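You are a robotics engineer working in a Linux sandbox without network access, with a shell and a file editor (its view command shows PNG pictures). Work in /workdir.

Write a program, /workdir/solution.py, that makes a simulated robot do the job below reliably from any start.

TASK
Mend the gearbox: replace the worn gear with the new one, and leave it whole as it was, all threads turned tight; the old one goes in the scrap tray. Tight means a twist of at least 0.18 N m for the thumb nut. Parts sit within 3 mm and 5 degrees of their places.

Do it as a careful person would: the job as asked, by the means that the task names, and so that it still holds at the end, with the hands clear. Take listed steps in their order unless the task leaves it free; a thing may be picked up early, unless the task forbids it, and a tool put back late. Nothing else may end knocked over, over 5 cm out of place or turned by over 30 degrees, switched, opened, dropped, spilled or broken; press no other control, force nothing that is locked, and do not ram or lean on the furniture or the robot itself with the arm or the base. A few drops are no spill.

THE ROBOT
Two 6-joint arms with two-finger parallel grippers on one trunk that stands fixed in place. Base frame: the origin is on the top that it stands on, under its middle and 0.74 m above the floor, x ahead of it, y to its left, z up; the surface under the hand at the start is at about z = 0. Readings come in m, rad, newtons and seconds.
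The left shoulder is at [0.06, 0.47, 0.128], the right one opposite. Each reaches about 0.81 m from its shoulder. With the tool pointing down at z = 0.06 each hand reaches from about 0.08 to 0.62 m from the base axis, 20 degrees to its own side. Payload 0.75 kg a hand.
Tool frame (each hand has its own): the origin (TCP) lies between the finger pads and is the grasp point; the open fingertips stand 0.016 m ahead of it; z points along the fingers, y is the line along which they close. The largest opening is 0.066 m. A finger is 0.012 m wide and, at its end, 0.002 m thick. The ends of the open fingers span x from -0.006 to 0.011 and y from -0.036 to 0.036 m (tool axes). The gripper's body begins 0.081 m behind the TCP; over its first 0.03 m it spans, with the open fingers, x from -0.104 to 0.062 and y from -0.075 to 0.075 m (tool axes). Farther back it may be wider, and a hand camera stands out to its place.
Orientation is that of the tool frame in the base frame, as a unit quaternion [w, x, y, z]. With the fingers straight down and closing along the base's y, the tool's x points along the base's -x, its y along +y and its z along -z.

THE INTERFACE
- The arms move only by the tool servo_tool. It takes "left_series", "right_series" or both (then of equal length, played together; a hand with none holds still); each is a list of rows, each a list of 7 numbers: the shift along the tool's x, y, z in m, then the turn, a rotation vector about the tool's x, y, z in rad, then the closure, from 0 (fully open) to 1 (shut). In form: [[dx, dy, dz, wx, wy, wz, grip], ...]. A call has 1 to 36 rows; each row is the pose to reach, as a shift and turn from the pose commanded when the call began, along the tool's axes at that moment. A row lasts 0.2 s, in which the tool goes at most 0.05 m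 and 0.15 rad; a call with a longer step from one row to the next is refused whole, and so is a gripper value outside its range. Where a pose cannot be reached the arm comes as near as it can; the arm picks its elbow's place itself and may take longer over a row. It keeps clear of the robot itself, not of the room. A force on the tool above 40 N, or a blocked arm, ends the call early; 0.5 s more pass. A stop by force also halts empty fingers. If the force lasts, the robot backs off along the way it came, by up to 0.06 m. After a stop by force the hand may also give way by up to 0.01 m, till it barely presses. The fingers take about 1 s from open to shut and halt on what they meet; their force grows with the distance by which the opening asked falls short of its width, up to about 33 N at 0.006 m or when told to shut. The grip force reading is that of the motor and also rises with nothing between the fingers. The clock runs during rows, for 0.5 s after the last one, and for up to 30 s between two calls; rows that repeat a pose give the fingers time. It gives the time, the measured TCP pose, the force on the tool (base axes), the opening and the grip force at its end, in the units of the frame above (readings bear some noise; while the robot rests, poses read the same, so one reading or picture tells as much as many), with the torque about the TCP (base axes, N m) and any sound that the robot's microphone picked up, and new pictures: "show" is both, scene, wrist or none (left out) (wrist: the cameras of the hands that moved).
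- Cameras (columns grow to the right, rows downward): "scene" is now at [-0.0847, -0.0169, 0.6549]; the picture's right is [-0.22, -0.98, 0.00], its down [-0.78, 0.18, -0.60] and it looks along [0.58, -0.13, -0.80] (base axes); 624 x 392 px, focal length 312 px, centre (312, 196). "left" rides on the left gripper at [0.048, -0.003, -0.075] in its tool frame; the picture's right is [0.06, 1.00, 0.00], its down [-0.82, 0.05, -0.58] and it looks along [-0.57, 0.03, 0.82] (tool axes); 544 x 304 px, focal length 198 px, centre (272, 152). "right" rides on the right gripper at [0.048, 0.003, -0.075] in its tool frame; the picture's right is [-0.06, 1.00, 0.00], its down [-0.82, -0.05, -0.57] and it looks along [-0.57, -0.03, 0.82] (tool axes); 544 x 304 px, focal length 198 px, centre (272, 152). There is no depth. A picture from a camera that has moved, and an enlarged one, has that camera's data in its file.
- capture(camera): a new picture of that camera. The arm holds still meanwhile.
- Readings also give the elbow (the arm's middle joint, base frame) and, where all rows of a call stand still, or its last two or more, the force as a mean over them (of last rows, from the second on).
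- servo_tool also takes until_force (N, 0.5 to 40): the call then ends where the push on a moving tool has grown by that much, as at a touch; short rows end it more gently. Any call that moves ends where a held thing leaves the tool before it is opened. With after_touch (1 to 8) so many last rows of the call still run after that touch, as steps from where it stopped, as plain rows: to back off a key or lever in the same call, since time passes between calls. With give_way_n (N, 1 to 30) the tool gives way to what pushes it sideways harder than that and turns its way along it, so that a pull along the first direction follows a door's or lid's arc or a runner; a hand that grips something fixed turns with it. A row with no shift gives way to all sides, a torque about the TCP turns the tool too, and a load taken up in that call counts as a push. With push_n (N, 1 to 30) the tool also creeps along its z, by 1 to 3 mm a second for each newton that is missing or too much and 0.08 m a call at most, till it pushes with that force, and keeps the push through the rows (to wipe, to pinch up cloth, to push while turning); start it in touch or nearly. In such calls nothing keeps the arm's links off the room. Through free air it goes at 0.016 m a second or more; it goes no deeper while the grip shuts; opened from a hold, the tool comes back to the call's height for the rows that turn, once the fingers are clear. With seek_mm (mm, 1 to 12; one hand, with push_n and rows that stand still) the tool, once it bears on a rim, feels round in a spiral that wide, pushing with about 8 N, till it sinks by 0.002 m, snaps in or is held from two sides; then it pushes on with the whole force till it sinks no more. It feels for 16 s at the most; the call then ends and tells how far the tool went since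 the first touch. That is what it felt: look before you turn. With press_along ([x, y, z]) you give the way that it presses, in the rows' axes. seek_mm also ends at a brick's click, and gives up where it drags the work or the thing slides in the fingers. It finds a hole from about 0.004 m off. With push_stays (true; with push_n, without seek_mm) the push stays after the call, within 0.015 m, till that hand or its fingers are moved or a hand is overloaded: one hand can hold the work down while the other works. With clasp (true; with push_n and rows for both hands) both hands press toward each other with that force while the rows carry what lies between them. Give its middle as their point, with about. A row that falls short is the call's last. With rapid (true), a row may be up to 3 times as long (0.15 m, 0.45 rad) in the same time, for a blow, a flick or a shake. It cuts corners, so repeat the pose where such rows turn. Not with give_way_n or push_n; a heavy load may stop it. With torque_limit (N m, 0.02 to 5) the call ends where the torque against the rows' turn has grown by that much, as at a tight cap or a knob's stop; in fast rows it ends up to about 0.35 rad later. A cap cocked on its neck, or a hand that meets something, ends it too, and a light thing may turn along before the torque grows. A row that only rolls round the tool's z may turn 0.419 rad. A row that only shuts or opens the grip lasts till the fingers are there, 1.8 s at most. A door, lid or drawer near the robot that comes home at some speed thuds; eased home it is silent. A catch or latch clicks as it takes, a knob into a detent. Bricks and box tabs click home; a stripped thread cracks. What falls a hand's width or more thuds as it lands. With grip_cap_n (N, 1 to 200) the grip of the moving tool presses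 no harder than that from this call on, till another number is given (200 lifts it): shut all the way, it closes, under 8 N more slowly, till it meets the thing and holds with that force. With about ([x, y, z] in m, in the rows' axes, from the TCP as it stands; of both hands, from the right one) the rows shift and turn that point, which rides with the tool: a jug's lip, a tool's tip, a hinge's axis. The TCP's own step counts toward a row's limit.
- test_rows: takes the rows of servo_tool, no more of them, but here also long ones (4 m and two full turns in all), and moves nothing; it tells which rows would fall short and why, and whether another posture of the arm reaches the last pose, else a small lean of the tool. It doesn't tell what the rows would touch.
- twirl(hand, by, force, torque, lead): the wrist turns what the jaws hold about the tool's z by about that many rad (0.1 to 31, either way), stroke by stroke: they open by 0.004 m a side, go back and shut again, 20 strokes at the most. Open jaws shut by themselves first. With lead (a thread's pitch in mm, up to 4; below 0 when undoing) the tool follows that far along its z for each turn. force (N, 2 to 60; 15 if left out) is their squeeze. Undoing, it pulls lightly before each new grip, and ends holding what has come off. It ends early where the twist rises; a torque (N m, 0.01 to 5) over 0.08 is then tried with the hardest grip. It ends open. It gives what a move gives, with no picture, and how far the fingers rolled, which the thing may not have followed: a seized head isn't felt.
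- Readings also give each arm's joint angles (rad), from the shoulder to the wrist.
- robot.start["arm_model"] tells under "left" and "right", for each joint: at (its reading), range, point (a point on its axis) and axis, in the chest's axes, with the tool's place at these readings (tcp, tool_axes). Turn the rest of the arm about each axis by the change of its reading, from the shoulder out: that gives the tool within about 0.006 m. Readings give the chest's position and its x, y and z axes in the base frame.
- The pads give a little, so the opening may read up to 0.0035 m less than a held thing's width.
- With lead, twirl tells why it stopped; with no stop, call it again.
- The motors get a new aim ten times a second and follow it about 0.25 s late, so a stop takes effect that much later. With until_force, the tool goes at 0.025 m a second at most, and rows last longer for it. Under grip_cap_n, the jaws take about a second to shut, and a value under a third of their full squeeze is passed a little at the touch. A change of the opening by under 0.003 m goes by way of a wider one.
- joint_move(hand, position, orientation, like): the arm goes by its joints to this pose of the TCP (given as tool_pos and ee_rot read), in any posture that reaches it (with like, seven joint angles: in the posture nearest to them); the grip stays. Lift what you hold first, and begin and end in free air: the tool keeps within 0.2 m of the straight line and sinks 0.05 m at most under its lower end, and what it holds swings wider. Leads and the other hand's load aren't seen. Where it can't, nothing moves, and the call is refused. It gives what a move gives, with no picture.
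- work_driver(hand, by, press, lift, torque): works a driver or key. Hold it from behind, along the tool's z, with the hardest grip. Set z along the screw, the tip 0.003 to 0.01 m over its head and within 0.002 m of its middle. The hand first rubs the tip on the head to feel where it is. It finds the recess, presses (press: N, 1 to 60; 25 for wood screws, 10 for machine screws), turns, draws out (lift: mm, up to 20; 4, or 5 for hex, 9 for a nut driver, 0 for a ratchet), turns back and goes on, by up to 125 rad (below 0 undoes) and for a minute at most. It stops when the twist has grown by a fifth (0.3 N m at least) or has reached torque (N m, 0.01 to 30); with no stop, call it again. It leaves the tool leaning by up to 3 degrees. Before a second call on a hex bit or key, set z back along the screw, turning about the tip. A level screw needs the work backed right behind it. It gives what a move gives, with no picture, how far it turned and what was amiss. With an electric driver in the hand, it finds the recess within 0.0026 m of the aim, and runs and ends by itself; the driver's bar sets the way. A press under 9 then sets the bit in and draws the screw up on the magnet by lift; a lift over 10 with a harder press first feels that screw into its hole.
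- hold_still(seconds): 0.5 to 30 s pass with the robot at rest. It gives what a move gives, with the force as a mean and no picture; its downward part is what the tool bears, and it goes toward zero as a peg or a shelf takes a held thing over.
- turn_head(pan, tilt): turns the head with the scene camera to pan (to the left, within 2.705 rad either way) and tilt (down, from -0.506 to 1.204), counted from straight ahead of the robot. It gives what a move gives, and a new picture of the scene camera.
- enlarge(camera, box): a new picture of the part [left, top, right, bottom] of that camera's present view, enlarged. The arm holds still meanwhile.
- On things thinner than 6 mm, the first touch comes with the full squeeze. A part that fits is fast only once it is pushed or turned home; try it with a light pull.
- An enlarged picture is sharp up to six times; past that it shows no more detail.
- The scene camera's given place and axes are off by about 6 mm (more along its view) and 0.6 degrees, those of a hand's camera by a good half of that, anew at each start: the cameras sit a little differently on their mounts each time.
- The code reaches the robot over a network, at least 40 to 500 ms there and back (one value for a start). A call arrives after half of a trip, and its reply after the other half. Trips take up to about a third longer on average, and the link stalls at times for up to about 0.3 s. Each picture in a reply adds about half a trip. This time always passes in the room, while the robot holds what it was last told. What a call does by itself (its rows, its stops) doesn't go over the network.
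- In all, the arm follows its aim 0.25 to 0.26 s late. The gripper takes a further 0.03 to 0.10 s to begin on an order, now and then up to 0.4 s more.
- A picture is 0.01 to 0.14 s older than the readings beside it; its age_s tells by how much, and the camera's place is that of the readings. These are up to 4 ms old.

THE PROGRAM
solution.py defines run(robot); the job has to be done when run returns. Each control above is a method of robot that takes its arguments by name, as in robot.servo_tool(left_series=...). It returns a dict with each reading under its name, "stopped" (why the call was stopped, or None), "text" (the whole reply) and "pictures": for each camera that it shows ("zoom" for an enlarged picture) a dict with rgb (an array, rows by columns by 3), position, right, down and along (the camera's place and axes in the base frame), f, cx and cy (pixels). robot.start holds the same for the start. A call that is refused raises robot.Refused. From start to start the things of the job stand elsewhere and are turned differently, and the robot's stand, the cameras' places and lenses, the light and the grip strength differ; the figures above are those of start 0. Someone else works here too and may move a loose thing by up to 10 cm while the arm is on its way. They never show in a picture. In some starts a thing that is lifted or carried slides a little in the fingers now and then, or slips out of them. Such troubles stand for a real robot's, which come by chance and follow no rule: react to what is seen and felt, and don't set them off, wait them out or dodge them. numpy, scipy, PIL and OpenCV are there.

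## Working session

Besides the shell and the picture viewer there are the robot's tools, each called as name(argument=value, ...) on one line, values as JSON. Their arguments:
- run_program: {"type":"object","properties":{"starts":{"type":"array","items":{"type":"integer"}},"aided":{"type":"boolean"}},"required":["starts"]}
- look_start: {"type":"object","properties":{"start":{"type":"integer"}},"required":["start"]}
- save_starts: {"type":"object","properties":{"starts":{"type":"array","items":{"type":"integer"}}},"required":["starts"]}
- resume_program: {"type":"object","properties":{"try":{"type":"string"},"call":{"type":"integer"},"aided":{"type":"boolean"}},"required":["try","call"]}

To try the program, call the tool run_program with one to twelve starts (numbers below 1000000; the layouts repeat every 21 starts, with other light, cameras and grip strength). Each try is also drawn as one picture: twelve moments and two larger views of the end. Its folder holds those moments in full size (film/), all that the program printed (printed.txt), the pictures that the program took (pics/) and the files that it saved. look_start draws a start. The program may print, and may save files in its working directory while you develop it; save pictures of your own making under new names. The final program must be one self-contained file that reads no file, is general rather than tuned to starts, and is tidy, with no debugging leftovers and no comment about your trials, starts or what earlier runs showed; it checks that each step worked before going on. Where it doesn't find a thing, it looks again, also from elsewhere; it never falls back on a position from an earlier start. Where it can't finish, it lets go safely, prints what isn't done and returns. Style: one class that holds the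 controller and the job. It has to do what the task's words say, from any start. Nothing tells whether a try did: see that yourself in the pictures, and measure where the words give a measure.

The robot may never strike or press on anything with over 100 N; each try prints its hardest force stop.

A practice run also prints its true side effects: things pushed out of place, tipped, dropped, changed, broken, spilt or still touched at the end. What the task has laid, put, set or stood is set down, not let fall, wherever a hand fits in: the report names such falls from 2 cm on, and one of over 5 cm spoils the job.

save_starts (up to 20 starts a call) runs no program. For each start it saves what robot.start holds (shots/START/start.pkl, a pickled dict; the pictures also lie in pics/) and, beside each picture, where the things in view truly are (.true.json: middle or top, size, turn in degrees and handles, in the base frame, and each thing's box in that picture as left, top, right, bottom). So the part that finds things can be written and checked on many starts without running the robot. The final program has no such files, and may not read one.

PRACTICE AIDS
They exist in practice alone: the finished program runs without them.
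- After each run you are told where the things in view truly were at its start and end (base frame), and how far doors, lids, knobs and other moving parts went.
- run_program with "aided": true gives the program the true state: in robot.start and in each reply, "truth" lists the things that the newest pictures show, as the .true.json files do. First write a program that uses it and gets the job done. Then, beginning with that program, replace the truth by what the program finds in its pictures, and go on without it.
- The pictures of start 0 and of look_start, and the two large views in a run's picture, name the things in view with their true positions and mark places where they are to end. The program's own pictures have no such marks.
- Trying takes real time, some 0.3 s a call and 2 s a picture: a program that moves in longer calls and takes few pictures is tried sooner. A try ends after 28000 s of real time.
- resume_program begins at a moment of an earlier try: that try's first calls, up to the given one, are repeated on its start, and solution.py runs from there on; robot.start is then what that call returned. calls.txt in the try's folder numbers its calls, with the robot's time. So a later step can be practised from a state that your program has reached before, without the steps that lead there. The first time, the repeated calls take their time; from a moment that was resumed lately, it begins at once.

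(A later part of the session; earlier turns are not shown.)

```bash
cd /workdir; cat src/c_eye.py
```

```text
    # ---------------------------------------------------------------- pictures

    @staticmethod
    def as_view(picture):
        axes = np.transpose([picture[key] for key in ("right", "down", "along")])
        rgb = picture["rgb"].astype(np.float32)
        return dict(rgb=rgb, f=picture["f"], centre=np.array([picture["cx"], picture["cy"]], float),
                    pose=frame(picture["position"], Rotation.from_matrix(axes).as_rotvec()),
                    tone=np.log(rgb.mean(2) + 12), fingers=[])

    def finger_shapes(self, hand):
        side = self.gap(hand) / 2 + 0.0004
        corners = np.array([(-0.0025, side, 0.016), (0.0075, side, 0.016), (0.0075, side + 0.002, 0.016),
                            (-0.0025, side + 0.002, 0.016), (-0.011, side, -0.045), (0.024, side + 0.016, -0.045),
                            (0.010, side, -0.045), (0.024, side + 0.03, -0.045), (-0.011, side + 0.03, -0.045)])
        return [apply(self.tool(hand), corners * (1, s, 1)) for s in (-1, 1)]

    def look(self, camera, points=None):
        """A new picture, enlarged to what surrounds the points if any are given."""
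        lens = self.lenses[camera]
        if camera in self.HANDS:
            lens["pose"] = self.tool(camera) @ self.arms[camera]["mount"]
        size = np.array(lens["tone"].shape[::-1])
        box = np.array([[0, 0], size])
        if points is not None:
            pixels = np.clip(project(lens, points), 0, size)
            half = size / 2 * np.clip((np.ptp(pixels, axis=0) / size).max(), 1 / 6, 1)
            middle = np.clip((pixels.min(0) + pixels.max(0)) / 2, half, size - half)
            box = np.array([middle - half, middle + half]).round()
        if np.ptp(box[:, 0]) > 0.9 * size[0]:
            view = self.as_view(self.robot.capture(camera=camera)["pictures"][camera])
        else:
            view = self.as_view(self.robot.enlarge(camera=camera, box=box.astype(int).ravel().tolist())["pictures"]["zoom"])
        return dict(view, pose=lens["pose"], fingers=self.finger_shapes(camera) if camera in self.HANDS else [])

    def surround(self, name, pose, margin):
        corners = apply(pose, np.vstack(SHAPES[name]["solids"]))
        return np.vstack([corners + margin * way for way in np.vstack([np.eye(3)[:2], -np.eye(3)[:2]])])

    @staticmethod
    def unhidden(view, bodies, margin=0.0015):
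        """A mask of the pixels that none of these bodies covers."""
        mask = np.ones(view["tone"].shape, np.uint8)
        mask[:2], mask[-2:], mask[:, :2], mask[:, -2:] = 0, 0, 0, 0
        for points in bodies:
            outline = cv2.convexHull(np.clip(project(view, points), -9000, 9000).astype(np.int32))
            rim = margin * view["f"] / norm(points - view["pose"][:3, 3], axis=1).max()
            cv2.fillConvexPoly(mask, outline, 0)
            cv2.polylines(mask, [outline], True, 0, int(2 * rim) + 1)
        return mask.astype(np.float32)

    @staticmethod
    def visible(edges, hulls, eye):
        """The edge samples that the thing's own solids leave in view. Only outlines keep their dark side."""
        points, seen = edges[:, :3], np.ones(len(edges), bool)
        for planes in hulls:
            height, slope = points @ planes[:, :3].T + planes[:, 3] + 0.0004, (eye - points) @ planes[:, :3].T
            crossing = -height / np.where(np.abs(slope) < 1e-9, 1e-9, slope)
            enter, leave = np.where(slope < 0, crossing, 0).max(1), np.where(slope >= 0, crossing, 1).min(1)
            seen &= np.maximum(enter, 0) >= leave
        edges = edges.copy()
        near_side = (np.cross(edges[:, 3:6], UP) * (eye - points)).sum(1) > 0
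        edges[near_side & (edges[:, 6] == DARK), 6] = ANY
        return edges[seen]

    @staticmethod
    def imaged(view, edges, pose):
        """The edge samples' pixels, their outward normals, and how far a step of the pose moves them that way."""
        points = apply(pose, edges[:, :3])
        pixels = project(view, points)
        along = project(view, points + 1e-5 * edges[:, 3:6] @ pose[:3, :3].T) - pixels
        normals = along[:, ::-1] * (-1, 1) / (norm(along, axis=1)[:, None] + 1e-12)
        push = np.stack([((project(view, points + 1e-6 * way) - pixels) * normals).sum(1) / 1e-6
                         for way in np.eye(3)], 1)
        return pixels, normals, np.hstack([push, np.cross(points - pose[:3, 3], push)])

    def search(self, view, mask, edges, pose, spread):
        """Tries many poses within spread of pose, from blurred to sharp, and gives the best matching one."""
        scale = view["f"] / norm(pose[:3, 3] - view["pose"][:3, 3])
        edges = edges[self.random.permutation(len(edges))[:160]]
        _, normals, slopes = self.imaged(view, edges, pose)
        effect = slopes.T @ slopes / len(edges)
        coarse = max(1.2, 0.05 * scale * norm(edges[:, :3].std(0)))
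        cells = np.sqrt(np.linalg.det(np.eye(6) + effect * np.outer(spread, spread) * (1.2 / coarse) ** 2))
        steps = self.random.uniform(-1, 1, (int(np.clip(10 * cells, 600, 30000)), 6)) * spread
        steps[0] = 0
        arms = edges[:, :3] @ pose[:3, :3].T
        for blur in np.geomspace(coarse, np.clip(0.0003 * scale, 0.8, coarse), 6)[[0, 0, 1, 2, 3, 4, 5]]:
            smooth = cv2.GaussianBlur(view["tone"], (0, 0), blur)
            field = np.dstack(np.gradient(smooth)[::-1]) * 2.5 * blur
            field *= (mask / (norm(field, axis=2) + 0.08))[..., None]
            score = []
            for batch in np.array_split(steps, len(steps) // 3000 + 1):
                turns = Rotation.from_rotvec(batch[:, 3:]).as_matrix().transpose(0, 2, 1)
                found = sample(field, project(view, arms @ turns + (pose[:3, 3] + batch[:, :3])[:, None]))
                across, strength = (found * normals).sum(2), np.hypot(found[..., 0], found[..., 1]) + 1e-6
                score.append(np.where(edges[:, 6] == DARK, across, 2 * across ** 2 / strength - strength).mean(1))
            best = steps[np.argsort(-np.concatenate(score))[:30]]
            jitter = np.linalg.cholesky(inv(effect * (2 / blur) ** 2 + np.diag((4 / spread) ** 2)))
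            steps = np.repeat(best, 30, 0) + self.random.normal(size=(900, 6)) @ jitter.T
            steps[::30] = best
        return moved(pose, best[0])

    @staticmethod
    def edge_offsets(view, edges, pixels, normals, reach, width):
        """For each sample, how far along its normal the nearest clear edge lies; NaN where there is none."""
        smooth = cv2.GaussianBlur(view["tone"], (0, 0), 0.7)
        across = np.arange(-reach - width, reach + width + 1)[None, :, None] * normals[:, None]
        tones = sum(sample(smooth, (pixels + side * normals[:, ::-1] * (1, -1))[:, None] + across)
                    for side in (-1.2, 0, 1.2)) / 3
        step = np.gradient(tones, axis=1)[:, width:-width]
        tones = cv2.GaussianBlur(tones, (0, 1), width * 0.35, sigmaY=1e-3)
        inner, middle, outer = tones[:, :-2 * width], tones[:, width:-width], tones[:, 2 * width:]
        groove = ((inner + outer) / 2 - middle - 0.25 * np.abs(inner - outer)) / 2
        clear = np.where(edges[:, 6:] == LINE, groove, np.where(edges[:, 6:] == DARK, step, np.abs(step)))
        a, b, c = clear[:, :-2], clear[:, 1:-1], clear[:, 2:]
        places = np.arange(1 - reach, reach)
        peaks = np.where((b >= c) & (b > a), b, 0)
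        pick = np.arange(len(edges)), np.argmax(np.minimum(peaks, 0.1) * np.exp(-(places / reach) ** 2) + 0.05 * peaks, 1)
        fine = np.clip(0.5 * (a - c)[pick] / np.minimum((a - 2 * b + c)[pick], -1e-9), -0.5, 0.5)
        return np.where(peaks[pick] > 0.012, places[pick[1]] + fine, np.nan)

    def match(self, view, edges, hulls, guess, spread, hidden=()):
        """Fits a thing's edges to a picture. Gives its pose and the share of the edges that were found there.

        Spread tells how far the guess may be off: sideways, in height, in tilt and in yaw."""
        spread = np.array(spread)[[0, 0, 1, 2, 2, 3]]
        mask = self.unhidden(view, [*view["fingers"], *hidden])

        def shown(pose):
            some = self.visible(edges, hulls, apply(inv(pose), view["pose"][:3, 3])) if hulls else edges
            return some[sample(mask, project(view, apply(pose, some[:, :3]))[None])[0] > 0.99] if len(some) else some

        some = shown(guess)
        if len(some) < 15:
            return guess, 0.0
        middle = np.r_[some[:, :3].mean(0), 0, 0, 0, 0]
        there, back = frame(middle[:3]), frame(-middle[:3])
        pose = self.search(view, mask, some - middle, guess @ there, spread)
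        scale = view["f"] / norm(pose[:3, 3] - view["pose"][:3, 3])
        for span in (0.0009, 0.0007, 0.0005, 0.0005, 0.0005):
            some, reach = shown(pose @ back) - middle, max(3, round(span * scale))
            if len(some) < 15:
                return guess, 0.0
            pixels, normals, slopes = self.imaged(view, some, pose)
            misses = self.edge_offsets(view, some, pixels, normals, reach, int(np.clip(0.0014 * scale, 2, 12)))
            found, soft, step = np.isfinite(misses), max(0.5, 0.2 * reach), np.zeros(6)
            slopes, misses, drift = slopes[found], misses[found], offset(pose, guess @ there)
            for _ in range(4):
                weighed = slopes.T * 0.3 / (soft * (1 + ((misses - slopes @ step) / soft) ** 2)) ** 2
                step = np.linalg.solve(weighed @ slopes + np.diag((2 / spread) ** 2),
                                       weighed @ misses - drift * (2 / spread) ** 2)
            pose = moved(pose, step)
        return pose @ back, np.sum(np.abs(misses - slopes @ step) < max(0.8, 0.0002 * scale)) / len(some)

    @staticmethod
    def best(match, spreads, good):
        """The best of the matches within ever wider spreads, up to the first one that is good."""
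        best = match(spreads[0])
        for spread in spreads[1:]:
            if best[1] < good:
                best = max(best, match(spread), key=lambda fit: fit[1] + 0.03 * (fit is best))
        return best

    def match_shape(self, view, name, guess, spread, hidden=()):
        shape = SHAPES[name]
        below = "under" in shape and self.aspect(name, guess, view) < 0
        edges = shape["under"] if below else shape["edges"] + shape.get("teeth", [])
        return self.match(view, np.vstack(edges), self.hulls[name], guess, spread, hidden)

    def calibrate(self, hand):
        """Finds where the hand's camera truly sits from where it sees the open fingertips, unless that is sure."""
        arm = self.arms[hand]
        if arm["mount_fit"] > 0.65:
            return
        self.jaws(hand, self.OPENING)
        side = self.OPENING / 2 + 0.0004
        tip = np.array([(0.0152, side + 0.0083, -0.012), (0.0075, side + 0.0016, 0.016), (0.0075, side, 0.016),
                        (-0.0025, side, 0.016), (-0.0054, side, -0.005)])
        edges = np.vstack([chain(tip[i:i + 2], 0.0012, DARK) for i in (0, 2, 3)]
                          + [chain(tip[i:i + 2][::-1] * (1, -1, 1), 0.0012, DARK) for i in (0, 2, 3)])
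        pose = self.tool(hand)
        view = self.look(hand, apply(pose, [(x, y, 0.005) for x in (-0.03, 0.03) for y in (-0.052, 0.052)]))
        view["fingers"] = []
        seen, share = self.best(lambda spread: self.match(view, edges, None, pose, spread),
                                [(reach, reach, 0.008, 0.008) for reach in (0.008, 0.011, 0.014)], 0.8)
        if share > arm["mount_fit"]:
            arm.update(mount=inv(seen) @ pose @ arm["mount"], mount_fit=share)
```

```bash
cd /workdir; cat src/d_survey.py
```

```text
    # ---------------------------------------------------------------- looking over the table

    def solids(self, name, pose=None):
        return [apply(self.place[name] if pose is None else pose, points) for points in SHAPES[name]["solids"]]

    def covered(self, view, bodies, margin=0.0):
        """The cells of the table that these bodies hide in a picture."""
        return 1 - sample(self.unhidden(view, bodies, margin), project(view, GRID))

    def map_table(self, view):
        """Lays a picture onto the table's plane and adds the tints against the table, the roughness and the bare cells."""
        tone = sample(cv2.GaussianBlur(np.log(view["rgb"] + 12), (0, 0), 0.8), project(view, GRID))
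        rough = norm(np.dstack(np.gradient(tone, axis=(0, 1))), axis=2)
        tint = tone @ np.array([[1 / 3, 1, 0], [1 / 3, -1, -1], [1 / 3, 0, 1]], np.float32)
        smooth = cv2.erode(((rough < 0.04) & (tone.min(2) > 0)).astype(np.uint8), np.ones((3, 3)))
        count, labels, stats, _ = cv2.connectedComponentsWithStats(smooth)
        patches = [label for label in range(1, count) if stats[label, cv2.CC_STAT_AREA] > 1500]
        if not patches:
            raise RuntimeError("the table is not in view")
        tints = np.array([np.median(tint[labels == label], axis=0) for label in patches])
        main = np.argmax(stats[patches, cv2.CC_STAT_AREA] * np.exp(3 * tints[:, 0]))
        alike = np.all(np.abs(tints - tints[main]) < (0.35, 0.06, 0.08), axis=1)
        bare = np.isin(labels, np.array(patches)[alike]).astype(np.float32)
        weight = cv2.GaussianBlur(bare, (0, 0), 25)[..., None]
        table = (cv2.GaussianBlur(tint * bare[..., None], (0, 0), 25) + 1e-3 * tints[main]) / (weight + 1e-3)
        outline = cv2.convexHull(np.argwhere(bare)[:, ::-1].astype(np.int32))
        top = cv2.erode(cv2.fillConvexPoly(np.zeros_like(bare), outline, 1), np.ones((5, 5)), borderValue=0)
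        return dict(view, tint=tint - table, rough=rough, bare=bare, top=top)

    def candidates(self, view, name):
        """The places that look most like the thing, best first. A lost one may also lie on other things."""
        shape, eye = SHAPES[name], view["pose"][:3, 3]
        low = self.place.keys() - {"trunk", "cup", "leaflet"} if name in self.lost else set()
        bodies = [points for other in self.place.keys() - low for points in self.solids(other)]
        bodies += [drum(0.12, 0, 0.13) + self.shoulder(hand) * (1, 1, 0) for hand in self.HANDS]
        scatter = np.add((0.25, 0.08, 0.08), 0.35 * np.abs(shape["tint"]))
        like = np.exp(-(((view["tint"] - shape["tint"]) / scatter) ** 2).sum(2)) * (1 - view["bare"])
        like *= 1 - self.covered(view, bodies + view["fingers"], 0.006)
        if norm(shape["tint"]) < 0.3:
            like *= np.minimum(view["rough"] / 0.15, 1)
        if name in self.lost:
            like *= 1 - 0.6 * self.covered(view, [points for other in low for points in self.solids(other)], 0.002)
            like *= (0.4 + 0.6 * view["top"]) / (1 + (norm((GRID - self.lost[name])[..., :2], axis=2) / 0.2) ** 2)
        elif shape["middle"] < 0.1:
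            like *= view["top"]
        size = np.sqrt(np.prod(np.ptp(np.vstack(shape["solids"])[:, :2], axis=0))) / 0.002
        score = cv2.GaussianBlur(like.astype(np.float32), (0, 0), size / 3, borderType=cv2.BORDER_CONSTANT)
        if name in self.lost:  # What reaches much farther than the thing is something else.
            bars = (np.eye(int(2 * size)), np.eye(int(2 * size))[::-1], np.ones((1, int(3 * size))), np.ones((int(3 * size), 1)))
            score -= np.max([cv2.morphologyEx(score, cv2.MORPH_OPEN, bar.astype(np.uint8)) for bar in bars], axis=0)
        least = max(0.04, 0.3 * score.max())
        for _ in range(4):
            row, column = np.unravel_index(score.argmax(), score.shape)
            if score[row, column] < least:
                return
            ray = GRID[row, column] + np.outer(np.arange(0.12, shape["middle"] - 1e-6, -0.001), (eye - GRID[row, column]) / eye[2])
            lands = self.distances(ray, low - {"tray"}) < shape["middle"]
            yield ray[np.argmax(lands) if lands.any() else -1] - shape["middle"] * UP
            cv2.circle(score, (int(column), int(row)), int(size), 0, -1)

    @staticmethod
    def resting_poses(name, spot, lean):
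        """Poses in which the thing may rest at a spot, leaning by this much."""
        shape = SHAPES[name]
        for way in np.arange(8 if 0 < lean < np.pi else 1) * np.pi / 4:
            for turn in np.linspace(0, shape["pitch"], int(shape["pitch"] / 0.6) + 1, endpoint=False):
                pose = frame(turn=(lean * np.cos(way), lean * np.sin(way), 0)) @ spin(turn)
                corners = apply(pose, np.vstack(shape["solids"]))
                yield shifted(pose, spot - (*apply(pose, shape["middle"] * UP)[:2], corners[:, 2].min()))

    def likeness(self, name, pose, table):
        """How well a thing at this pose agrees with a map: from 0 down, the more it hides bare table or other colours."""
        shape = SHAPES[name]
        covered = self.covered(table, self.solids(name, pose)) - self.covered(table, []) > 0.5
        if not covered.any():
            return -1.0
        tints, value = table["tint"][covered], -1.5 * table["bare"][covered].mean()
        if name in PARTS:
            miss = np.median(tints, axis=0) - shape["tint"]
            value -= 1.5 * (max(0, norm(miss[1:]) - 0.2) + max(0, miss[0] - 0.45))
        if name == "thumb nut":  # Only its underside shows brass.
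            value -= 0.3 * ((np.mean(tints[:, 2] < -0.35) > 0.05) != (self.aspect(name, pose, table) < 0.2))
        return value

    @staticmethod
    def aspect(name, pose, view):
        """How squarely a thing's top faces a camera: 1 from above, 0 edge on, -1 from below."""
        way = apply(inv(pose), view["pose"][:3, 3]) - SHAPES[name]["middle"] * UP
        return way[2] / norm(way)

    def identify(self, camera, name, spot, table, leans):
        """Fits the thing, at these tilts and turned any way, to a close picture of a spot.

        Gives its pose and how well it fits; less if it is seen edge on, or is not all in the picture."""
        shape = SHAPES[name]
        size = norm(np.vstack(shape["solids"])[:, :2], axis=1).max()
        view = self.look(camera, drum(1.3 * size + 0.025, 0, 2 * shape["middle"]) + spot)
        eye = view["pose"][:3, 3]
        nearer = [points for other in self.place if other != name and size < 0.1 for points in self.solids(other)
                  if norm((points.mean(0) - eye)[:2]) < norm((spot - eye)[:2]) and points[:, 2].max() > spot[2] + 0.035]

        def rated(guess, spread):
            pose, share = self.match_shape(view, name, guess, spread, nearer)
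            shown = sample(self.unhidden(view, []), project(view, apply(pose, shape["edges"][0][:, :3]))[None]).mean()
            share *= min(1, shown / 0.7) * (name not in PARTS or min(1, abs(self.aspect(name, pose, view)) / 0.45))
            return pose, share + self.likeness(name, pose, table) - 0.03 * np.sum(tilt(pose) > np.array([0.12, self.TOPPLED]))

        def refined(fit):
            for narrow, turn in ((0.6, 0), (0.6, shape["pitch"] / 2), (0.2, 0)):
                spread = level * (narrow, 1, 1 + 4 * (tilt(fit[0]) > 0.12), narrow)
                fit = max(fit, rated(fit[0] @ spin(turn), spread), key=lambda fit: fit[1])
            return fit

        fits, rise = [], 0.005 + min(0.01, spot[2])
        level = np.array([0.012 + 0.3 * size, rise, 0.03, np.clip(shape["pitch"] / 2, 0.01, 0.3)])
        for lean in leans:
            slant = min(0.35, 0.5 * np.sin(lean))
            spread = (0.007 + 0.2 * size, rise, slant, max(slant, level[3])) if slant > 0.1 else level
            fits += [rated(pose, spread) for pose in self.resting_poses(name, spot, lean)]
            if max(fit[1] for fit in fits) > 0.65:
                break
        fits.sort(key=lambda fit: -fit[1])
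        return max(map(refined, fits[:1 + len(fits) // 10]), key=lambda fit: fit[1])

    def fell_on_housing(self, name):
        return name in PARTS and name in self.lost and norm((self.lost[name] - self.seat(name)[:3, 3])[:2]) < 0.085

    def find(self, name, table, camera="scene"):
        """Looks for a thing in a map of the table, and notes its place if it is there. A lost part may have toppled."""
        self.place.pop(name, None)
        lost, leans, spots = name in self.lost, SHAPES[name].get("leans", [0]), list(self.candidates(table, name))
        falls = list(apply(self.place["housing"], PARTS[name]["falls"])) if self.fell_on_housing(name) else []
        trials = [(spot, leans[:2]) for spot in falls[:1] + spots + falls[1:]]
        trials += [(spot, leans[2:]) for spot in spots[:2] + falls[1:] if lost and leans[2:]]
        best = (frame(), 0.0)
        for spot, some in trials:
            best = max(best, self.identify(camera, name, spot, table, some), key=lambda fit: fit[1])
            if best[1] > 0.55 + 0.07 * lost + 0.1 * (tilt(best[0]) > self.TOPPLED):
                break
        if best[1] > 0.4 + 0.07 * lost:
            self.place[name] = best[0]
        return name in self.place

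    def see_table(self, pan=0.05):
        """Maps the table with the scene camera."""
        if pan == self.pan:
            return self.map_table(self.look("scene"))
        self.pan, view = pan, self.as_view(self.robot.turn_head(pan=pan, tilt=0.95)["pictures"]["scene"])
        self.lenses["scene"] = dict(view, pose=shifted(view["pose"], self.scene_shift))
        return self.map_table(self.lenses["scene"])

    def find_by_hand(self, name, point):
        """Looks for a thing near a point with the camera of a hand that gets there."""
        hand = "left" if norm((point - self.shoulder("left"))[:2]) < 0.66 else "right"
        back = max(0.04, norm((point - self.shoulder(hand))[:2]) - 0.51)
        spot = (point - back * self.outward(hand, point)) * (1, 1, 0) + 0.1 * UP
        low = self.joints_for(hand, self.facing(hand, spot) @ FLIP)
        above = max((self.lifted(hand, low, height) for height in (0.14, 0.2, 0.25, 0.3)),
                    key=lambda q: min(self.clearance(hand, q), 0.015))
        self.make_way(hand)
        self.jaws(hand, self.OPENING)
        self.travel(hand, self.tool(hand, above))
        self.calibrate(hand)
        return self.find(name, self.map_table(self.look(hand)), hand)

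    def locate(self, name):
        """Searches the table for a thing: with the scene camera, turned this way and that, then with the hands."""
        self.make_way()
        if any(self.find(name, self.see_table(pan)) for pan in (0.05, -0.35, 0.4)):
            return
        for bearing, reach in ((-0.7, 0.54), (-1.15, 0.54), (-0.85, 0.38), (-1.3, 0.38), (-0.95, 0.65), (-1.2, 0.7)):
            point = self.shoulder("left") * (1, 1, 0) + reach * np.array([np.cos(bearing), np.sin(bearing), 0])
            if self.find_by_hand(name, point):
                return
        self.patience -= 4
        raise RuntimeError(f"the {name} was not found")

    def lose(self, name):
        """Notes that a thing is not where it was thought to be, and ends the present step."""
        self.lost[name], self.toothed = self.place[name][:3, 3], None
        self.fitted.pop(name, None)
        raise RuntimeError(f"the {name} is not where it was")

    def seek(self, name):
        """Finds a thing again if it is lost. A part may also have fallen onto its shaft."""
        if name not in self.lost:
            return
        near = apply(self.place["housing"], (0.025, 0, 0)) if self.fell_on_housing(name) else self.lost[name]
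        if not self.find_by_hand(name, near):
            self.locate(name)
            rough = self.place[name]
            self.lost[name] = apply(rough, SHAPES[name]["middle"] * UP)
            if name in PARTS and not self.find_by_hand(name, self.lost[name]):
                self.place[name] = rough
        del self.lost[name]
        if name in PARTS and name != "cover":
            pose = inv(self.seat(name)) @ self.place[name]
            if norm(pose[:2, 3]) < 0.009 and tilt(pose) < 0.2:
                self.fitted[name] = max(0.0, pose[2, 3])
                self.set_housing(self.place["housing"])

    def find_housing(self):
        """Finds the housing roughly, then with the left hand's camera. Gives the shift between the two places."""
        name = "gearbox" if "cover" in self.fitted else "housing"
        known = {thing: self.place.pop(thing) for thing in self.place.keys() & {"housing", *self.fitted}}
        try:
            if name not in self.place:
                self.locate(name)
            pose = self.place.pop(name)
        finally:
            self.place.update(known)
        self.set_housing(frame((*pose[:2, 3], 0), yaw(pose) * UP))
        if self.arms["left"]["mount_fit"] < 0.65:
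            self.travel("left", self.place["housing"] @ frame((0.1, 0, 0.16)) @ FLIP)
            self.calibrate("left")
        self.survey_housing((0.035, 0.01, 0.08, 0.08))
        self.lost.pop("housing", None)
        return (self.place["housing"] - pose)[:3, 3] * (1, 1, 0)

    def look_again(self, *names):
        """Notes the new places of those of these things that the scene camera shows to have been moved."""
        self.make_way()
        table = self.see_table()
        for name in self.place.keys() & names - self.lost.keys():
            known = self.place[name]
            if not self.find(name, table) or norm((self.place[name] - known)[:2, 3]) < 0.02:
                self.place[name] = known

    def survey(self):
        """Finds the things on the table."""
        self.make_way()
        self.calibrate("left")
        self.place = {"trunk": frame()}
        table = self.see_table()
        for name in ("leaflet", "gearbox", "tray", "block", "cup", "new gear"):
            self.find(name, table)
        for name in ("leaflet", "cup"):
            if name not in self.place:
                self.find(name, self.see_table(-0.35))
        if "tray" not in self.place:
            self.locate("tray")
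        shift = self.find_housing()
        self.scene_shift += shift
        self.lenses["scene"]["pose"] = shifted(self.lenses["scene"]["pose"], shift)
        for name in self.place.keys() - self.fitted.keys() - {"housing", "trunk"}:
            self.place[name] = shifted(self.place[name], shift)
        if "new gear" not in self.place:
            self.locate("new gear")
```

```bash
cd /workdir; sed -n 1,330p src/e_job.py
```

```text
    # ---------------------------------------------------------------- looking with a hand

    def seat(self, name, height=0.0):
        return self.place["housing"] @ frame(PARTS[name]["seat"] + height * UP, self.turned[name] * UP)

    def set_housing(self, pose):
        self.place["housing"] = pose
        for name, height in self.fitted.items():
            self.place[name] = self.seat(name, height)

    def carried(self, hand):
        return self.tool(hand) @ self.held[hand][1]

    def load(self, hand):
        """The solids of what the hand holds, in the base frame."""
        if hand not in self.held:
            return []
        return [apply(self.carried(hand), points) for points in PARTS[self.held[hand][0]]["solids"]]

    def level(self, hand, pose, noise=0.012):
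        """Learns the arm's error from a thing seen at pose that stands level on the table. Gives its new pose."""
        before, turn = self.tool(hand), np.cross(pose[:3, 2], UP)
        self.learn_error(hand, [2, 3, 4], np.r_[-pose[2, 3], turn[:2]], (0.002, noise, noise), pose[:3, 3])
        self.trust_reading(hand)
        return self.tool(hand) @ inv(before) @ pose

    def match_housing(self, view, spread, hidden=()):
        edges, hulls = list(HOUSING["edges"]), list(self.hulls["housing"])
        for name, height in self.fitted.items():
            part, seat = PARTS[name], inv(self.place["housing"]) @ self.seat(name, height)
            edges += [placed(seat, rows) for rows in part["edges"] + part["teeth"] * (name == self.toothed)]
            hulls += [faces(points) for points in self.solids(name, seat)]
        return self.match(view, np.vstack(edges), hulls, self.place["housing"], spread, hidden)

    def see_housing(self, spread=(0.004, 0.003, 0.002, 0.04)):
        view = self.look("left", apply(self.place["housing"], prism(oblong(-0.075, 0.08, 0.042), 0.012, 0.06)))
        pose, share = self.best(lambda spread: self.match_housing(view, spread, self.load("left")),
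                                [np.multiply(spread, (wide, 1 + wide / 4, 1, 1)) for wide in (1, 1.1, 2.5)], 0.62)
        if share < 0.42:
            self.lose("housing")
        self.set_housing(pose)
        return view

    def survey_housing(self, spread=(0.012, 0.008, 0.07, 0.08)):
        """Looks at the whole housing from above and learns the arm's error there."""
        self.travel("left", self.place["housing"] @ frame((0.04, 0, 0.105)) @ FLIP)
        view = self.see_housing(spread)
        pose = self.place["housing"]
        seen = self.level("left", pose)
        self.set_housing(frame(apply(seen, 0.04 * UP) - 0.04 * UP, yaw(seen) * UP))
        view["pose"] = self.place["housing"] @ inv(pose) @ view["pose"]
        return view

    def see_fitted(self, name, view):
        """Measures the height and the turn of a part in the housing. Gives its pose relative to its seat."""
        guess = self.seat(name, self.fitted[name] + 0.002)
        spread = (0.002, 0.012, 0.02, 0.08 if name == "cover" else PARTS[name]["pitch"] / 2)
        pose, share = self.best(lambda spread: self.match_shape(view, name, guess, spread), [spread] * 2, 0.6)
        if share < 0.35:
            self.lose(name)
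        pose = inv(self.seat(name)) @ pose
        self.fitted[name] = pose[2, 3] * (pose[2, 3] > 0.002)
        self.turned[name] += yaw(pose) * (name != "cover")
        self.toothed = name if "gear" in name else None
        self.set_housing(self.place["housing"])
        return pose

    def see_part(self, hand, name, spread):
        """Measures a loose part. A toppled one that is seen edge on shows too little, and stays as it was noted."""
        view = self.look(hand, self.surround(name, self.place[name], 0.006 + spread[0]))
        if tilt(self.place[name]) > self.TOPPLED and abs(self.aspect(name, self.place[name], view)) < 0.5:
            return
        pose, share = self.best(lambda spread: self.match_shape(view, name, self.place[name], spread),
                                [np.multiply(spread, wide) for wide in (1, 1.1, 1.6)], 0.65)
        if share < 0.42 or np.vstack(self.solids(name, pose))[:, 2].min() < -0.016:
            self.lose(name)
        self.place[name] = pose

    def see_tray(self, hand):
        view = self.look(hand)
        pose, share = self.best(lambda spread: self.match_shape(view, "tray", self.place["tray"], spread, self.load(hand)),
                                [np.multiply((0.025, 0.012, 0.1, 0.1), wide) for wide in (0.6, 1, 1.4)], 0.6)
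        if share < 0.35:
            self.lose("tray")
        self.place["tray"] = frame((*pose[:2, 3], 0), yaw(pose) * UP)

    def feel_grasp(self, hand):
        if not self.holds(hand):
            raise RuntimeError(f"the {self.held[hand][0]} has left the fingers")

    def see_grasp(self, hand):
        """Measures how the held part sits in the fingers. Tells whether it could be seen."""
        self.feel_grasp(hand)
        name, guess = self.held[hand][0], self.carried(hand)
        if tilt(FLIP @ self.held[hand][1]) > 1.0:
            return False
        view = self.look(hand, self.surround(name, guess, 0.005))
        pose, share = self.best(lambda spread: self.match_shape(view, name, guess, spread),
                                [(0.003, 0.005, 0.04, 0.14), (0.005, 0.007, 0.12, 0.14), (0.01, 0.01, 0.35, 0.14)], 0.74)
        if share > 0.4:
            self.held[hand] = name, inv(self.tool(hand)) @ pose
        return share > 0.4

    # ---------------------------------------------------------------- picking and placing

    def grip_for(self, name, pose):
        """The tool's place in the part's frame and the width for gripping it: by its top, or its rim if it has toppled."""
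        part = PARTS[name]
        if tilt(pose) > self.TOPPLED:
            return (-self.PADS[0, 3], 0, part["rim"][0]), part["rim"][1]
        return np.multiply(part["hold"], (-1, 0, 1)), part["width"]

    def grasp_pose(self, hand, name, pose, roll=0.0):
        """The tool's pose for gripping a part, as near to its axis as the table and the reach allow; or None."""
        toward = self.place["housing"] if name in self.fitted else self.facing(hand, pose[:3, 3])
        turn = roll + (np.arctan2(pose[2, 1], pose[2, 0]) if tilt(pose) > self.TOPPLED else yaw(inv(pose) @ toward))
        if name in ("cover", "thumb nut"):
            turn -= wrap(turn, PARTS[name]["pitch"])
        pads = pose @ spin(turn) @ frame(self.grip_for(name, pose)[0]) @ FLIP @ self.PADS
        floor = np.vstack(self.solids(name, pose))[:, 2].min()
        for lean in sorted(np.arange(-2.7, 2.7, 0.05), key=abs):
            tool = pads @ frame(turn=(0, lean, 0)) @ inv(self.PADS)
            tool = shifted(tool, max(0, floor + 0.002 - apply(tool, [(-0.003, 0, 0.016), (0.008, 0, 0.016)])[:, 2].min()) * UP)
            if (tilt(tool @ FLIP) < 0.86 and apply(tool, prism(oblong(-0.104, 0.062, 0.06), -0.081, -0.11))[:, 2].min() > 0.014
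                    and all(self.reaches(hand, shifted(tool, 0.03 * way + 0.003 * self.outward(hand, tool[:3, 3])))
                            for way in (UP, -tool[:3, 2]))):
                return tool
        return None

    def best_grasp(self, hand, name):
        """The tool's pose, relative to a part, that grips it with room round the hand and with little roll and lean."""
        pose, options = self.place[name], []
        for roll in np.linspace(0, 2 * np.pi, 1 if name in self.fitted else 2 if name == "cover" else 12, endpoint=False):
            tool = self.grasp_pose(hand, name, pose, roll)
            if tool is not None:
                cost = 0.002 * abs(yaw(inv(self.facing(hand, tool[:3, 3])) @ tool)) + 0.02 * tilt(inv(pose) @ tool @ FLIP)
                cost += 0.05 * abs(tool[2, 1]) * (tilt(pose) > self.TOPPLED)
                room = min(0.015, self.clearance(hand, self.joints_for(hand, tool), [name]))
                options.append((room - cost, inv(pose) @ tool))
        if not options:
            raise RuntimeError(f"the {name} is out of reach")
        return max(options, key=lambda option: option[0])[1]

    def pick(self, hand, name):
        """Grips a part that lies somewhere or sits in the housing, and lifts it free."""
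        self.make_way(hand)
        fitted, width = name in self.fitted, self.grip_for(name, self.place[name])[1]
        self.jaws(hand, width + 0.024)
        if fitted:
            self.see_fitted(name, self.survey_housing())
        elif tilt(self.place[name]) < self.TOPPLED:
            back = frame((0.035 if name == "cover" else 0.01, 0, -0.05))
            self.travel(hand, self.place[name] @ self.best_grasp(hand, name) @ back)
            self.calibrate(hand)
            self.see_part(hand, name, (0.018, 0.012, 0.1, 0.14))
            width = self.grip_for(name, self.place[name])[1]
            self.jaws(hand, width + 0.024)
        grasp = self.best_grasp(hand, name)
        self.travel(hand, self.place[name] @ grasp @ frame((0, 0, -0.02)))
        for spread in ((0.004, 0.003, 0.03, 0.06), (0.002, 0.002, 0.02, 0.04)):
            if fitted:
                self.see_housing()
            else:
                self.see_part(hand, name, spread)
            self.settle(hand, self.place[name] @ grasp)
        if not self.grip(hand, width, 28):
            self.lose(name)
        self.fitted.pop(name, None)
        grasp, corners = inv(self.tool(hand)) @ self.place[name], np.vstack(self.solids(name))
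        self.held[hand] = name, shifted(grasp, (0, -apply(grasp, PARTS[name]["middle"] * UP)[1], 0))
        del self.place[name]
        on_housing = self.distances(corners, ["housing"]).min() < 0.012 or fitted
        self.rise(hand, max(0.02, 0.084 - corners[:, 2].min()) if on_housing else 0.03, 0.008)
        self.feel_grasp(hand)

    def release(self, hand, lift=0.03):
        self.place[self.held[hand][0]] = self.carried(hand)
        del self.held[hand]
        self.jaws(hand, self.arms[hand]["width"] + 0.016)
        self.rise(hand, lift, 0.012)

    def set_down(self, hand, goal):
        """Lowers the tool to goal and on until the held part rests on something, and lets it go."""
        for depth in np.arange(0.006, 0.035, 0.005):
            self.slide(hand, shifted(goal, -depth * UP), 0.006, touch=True)
            self.feel_grasp(hand)
            if self.tool(hand)[2, 3] - (goal[2, 3] - depth) > 0.005:
                return self.release(hand, 0.035)
        raise RuntimeError("no support was felt")

    def rest(self, name, floor=0.0):
        """Notes that a part that was let go has come to rest upright."""
        pose, middle = self.place[name], PARTS[name]["middle"] * UP
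        way = np.cross(pose[:3, 2], UP)
        level = moved(pose, np.r_[0, 0, 0, way / (norm(way) + 1e-9) * tilt(pose)])
        self.place[name] = shifted(level, apply(pose, middle) - apply(level, middle))
        self.place[name][2, 3] = floor

    def standing(self, hand, spot):
        """The tool's pose that sets the held part on the table, as nearly upright as the hand can lean."""
        name, grasp = self.held[hand]
        lean = np.clip(np.arctan2(grasp[0, 2], -grasp[2, 2]), -0.85, 0.62)
        tool = self.facing(hand, spot) @ FLIP @ frame(turn=(0, lean, 0))
        corners = np.vstack(self.solids(name, tool @ grasp))
        return shifted(tool, spot - (*corners.mean(0)[:2], corners[:, 2].min()))

    def free_spots(self, hand, name):
        """The spots in a hand's reach at which the table is bare for a part, nearest to the housing first."""
        room = cv2.distanceTransform(self.see_table()["bare"].astype(np.uint8), cv2.DIST_L2, 5) * 0.002
        spots = GRID[::7, ::7][room[::7, ::7] > 0.036]
        reach = norm((spots - self.shoulder(hand))[:, :2], axis=1)
        spots = spots[(reach > 0.24) & (reach < 0.56)]
        for spot in sorted(spots, key=lambda spot: norm(spot - self.place["housing"][:3, 3])):
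            corners = np.vstack(self.solids(name, self.facing(hand, spot)))
            cells = np.clip((GRID[0, 0] - corners)[:, :2] / 0.002, 0, np.array(room.shape) - 1).astype(int)
            if room[cells[:, 0], cells[:, 1]].min() > 0.012:
                yield spot

    def hand_room(self, hand, name, spot):
        """How well a hand gets at a part that stands at a spot."""
        goal = self.grasp_pose(hand, name, self.facing(hand, spot * (1, 1, 0)))
        if goal is None:
            return -1.0
        room = min(self.clearance(hand, self.joints_for(hand, goal @ frame(back)), [name], False)
                   for back in ((0, 0, 0), (0.01, 0, -0.05)))
        return min(room, 0.035) - 0.02 * tilt(goal @ FLIP)

    def other(self, hand):
        return self.HANDS[hand == "left"]

    def park(self, hand):
        """Stands the held part on the table; one that the other hand will need, where that takes it best."""
        name, options = self.held[hand][0], []
        relay = hand == "right" or name == "worn gear"
        for spot in self.free_spots(hand, name):
            goal = self.standing(hand, spot)
            if self.reaches(hand, shifted(goal, 0.05 * UP)):
                room = min(self.clearance(hand, self.joints_for(hand, goal)), 0.019)
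                if room > 0:
                    options.append((min(room + 0.015, self.hand_room(self.other(hand), name, spot)) if relay else room, spot))
                if room > 0.018 and not relay:
                    break
        if not options:
            raise RuntimeError(f"there is no room on the table for the {name}")
        _, spot = max(options, key=lambda option: option[0])
        for height in (0.09, 0.015) if "housing" in self.lost else (0.015,):
            self.travel(hand, shifted(self.standing(hand, spot), height * UP))
        self.see_grasp(hand)
        self.set_down(hand, self.standing(hand, spot))
        if tilt(self.place[name]) > 0.2:
            self.lost[name] = spot
        self.rest(name)

    def tray_pose(self, hand, grasp=FLIP @ frame(np.multiply(GEAR["hold"], (1, 0, -1)))):
        """The tool's pose that lays a gear into the tray with most room round the arm, and that room."""
        tray, options = self.place["tray"][:3, 3], [(-1.0, None)]
        corners = apply(grasp, np.vstack(GEAR["solids"]))
        for lean in np.arange(0, 1.0, 0.08):
            for back in (0, 0.012):
                pose = self.leaned(hand, self.facing(hand, tray) @ FLIP, lean)
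                middle = tray - back * self.outward(hand, tray) - apply(pose @ grasp, 0.005 * UP)
                pose = shifted(pose, (*middle[:2], 0.004 - apply(pose, corners)[:, 2].min()))
                if self.reaches(hand, shifted(pose, 0.04 * UP)) and tilt(pose @ grasp) < 0.75:
                    room = min(self.clearance(hand, self.joints_for(hand, shifted(pose, height * UP)), ["tray"], False)
                               for height in (0, 0.04))
                    options.append((min(room, 0.03) - 0.01 * tilt(pose @ grasp) - 0.2 * back, pose))
        return max(options, key=lambda option: option[0])

    def lay_in_tray(self, hand, name):
        for seen in (False, True):
            room, goal = self.tray_pose(hand, self.held[hand][1])
            if room < -0.012:
                raise RuntimeError("the tray is out of reach")
            self.travel(hand, shifted(goal, 0.04 * UP))
            self.see_grasp(hand)
            if not seen:
                self.see_tray(hand)
        self.set_down(hand, goal)
        self.rest(name, 0.003)

    def in_tray(self, name):
        middle = apply(inv(self.place["tray"]) @ self.place[name], 0.005 * UP)
        return np.all(np.abs(middle) < (0.045, 0.035, 0.028))

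    # ---------------------------------------------------------------- moving the housing

    def in_reach(self, housing):
        return self.reaches("left", shifted(housing @ frame(0.132 * UP) @ FLIP, 0.003 * self.outward("left", housing[:3, 3])))

    def working_place(self):
        """The nearest free place of the housing at which the left hand can work on it from straight above."""
        housing, options = self.place["housing"], []
        outline = loop(oblong(-0.155, 0.072, 0.036), 0.01, 0.008)[:, :3]
        others = [name for name in self.place if name not in ("housing", *self.fitted)]
        for way in np.arange(0, 2 * np.pi, 0.15):
            for length in np.arange(0.012, 0.08, 0.004):
                pose = shifted(housing, length * np.array([np.cos(way), np.sin(way), 0]))
                if (pose - housing)[:3, 3] @ self.outward("left", pose[:3, 3]) < 0 and self.in_reach(
                        shifted(pose, 0.006 * self.outward("left", pose[:3, 3]))):
                    options.append((min(self.distances(apply(pose, outline), others).min(), 0.018) - 0.2 * length, pose))
                    break
        if not options:
            raise RuntimeError("the gearbox is out of reach")
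        return max(options, key=lambda option: option[0])[1]

    def move_housing(self, goal):
        """Grips the closed gearbox by the near end of its cover and slides it over the table."""
        grip = frame((0.045, 0, 0.056)) @ FLIP
        self.jaws("left", self.OPENING)
        self.survey_housing()
        self.travel("left", shifted(self.place["housing"] @ grip, 0.03 * UP))
        for _ in range(2):
            self.see_housing()
            self.settle("left", self.place["housing"] @ grip)
        if not self.grip("left", PARTS["cover"]["width"], 20):
            raise RuntimeError("the fingers missed the gearbox")
        start = self.place["housing"]
        grip = inv(start) @ self.tool("left")
        for _ in range(2):
            miss = offset(goal @ grip, self.tool("left")) * (1, 1, 0, 0, 0, 1)
            self.slide("left", moved(self.tool("left"), miss), 0.006, touch=True)
        self.set_housing(self.tool("left") @ inv(grip))
        self.pulled += (self.place["housing"] - start)[:3, 3] * (1, 1, 0)
        self.jaws("left", self.OPENING)
        self.rise("left", 0.035, 0.012)
        self.survey_housing()

    # ---------------------------------------------------------------- the thread
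```

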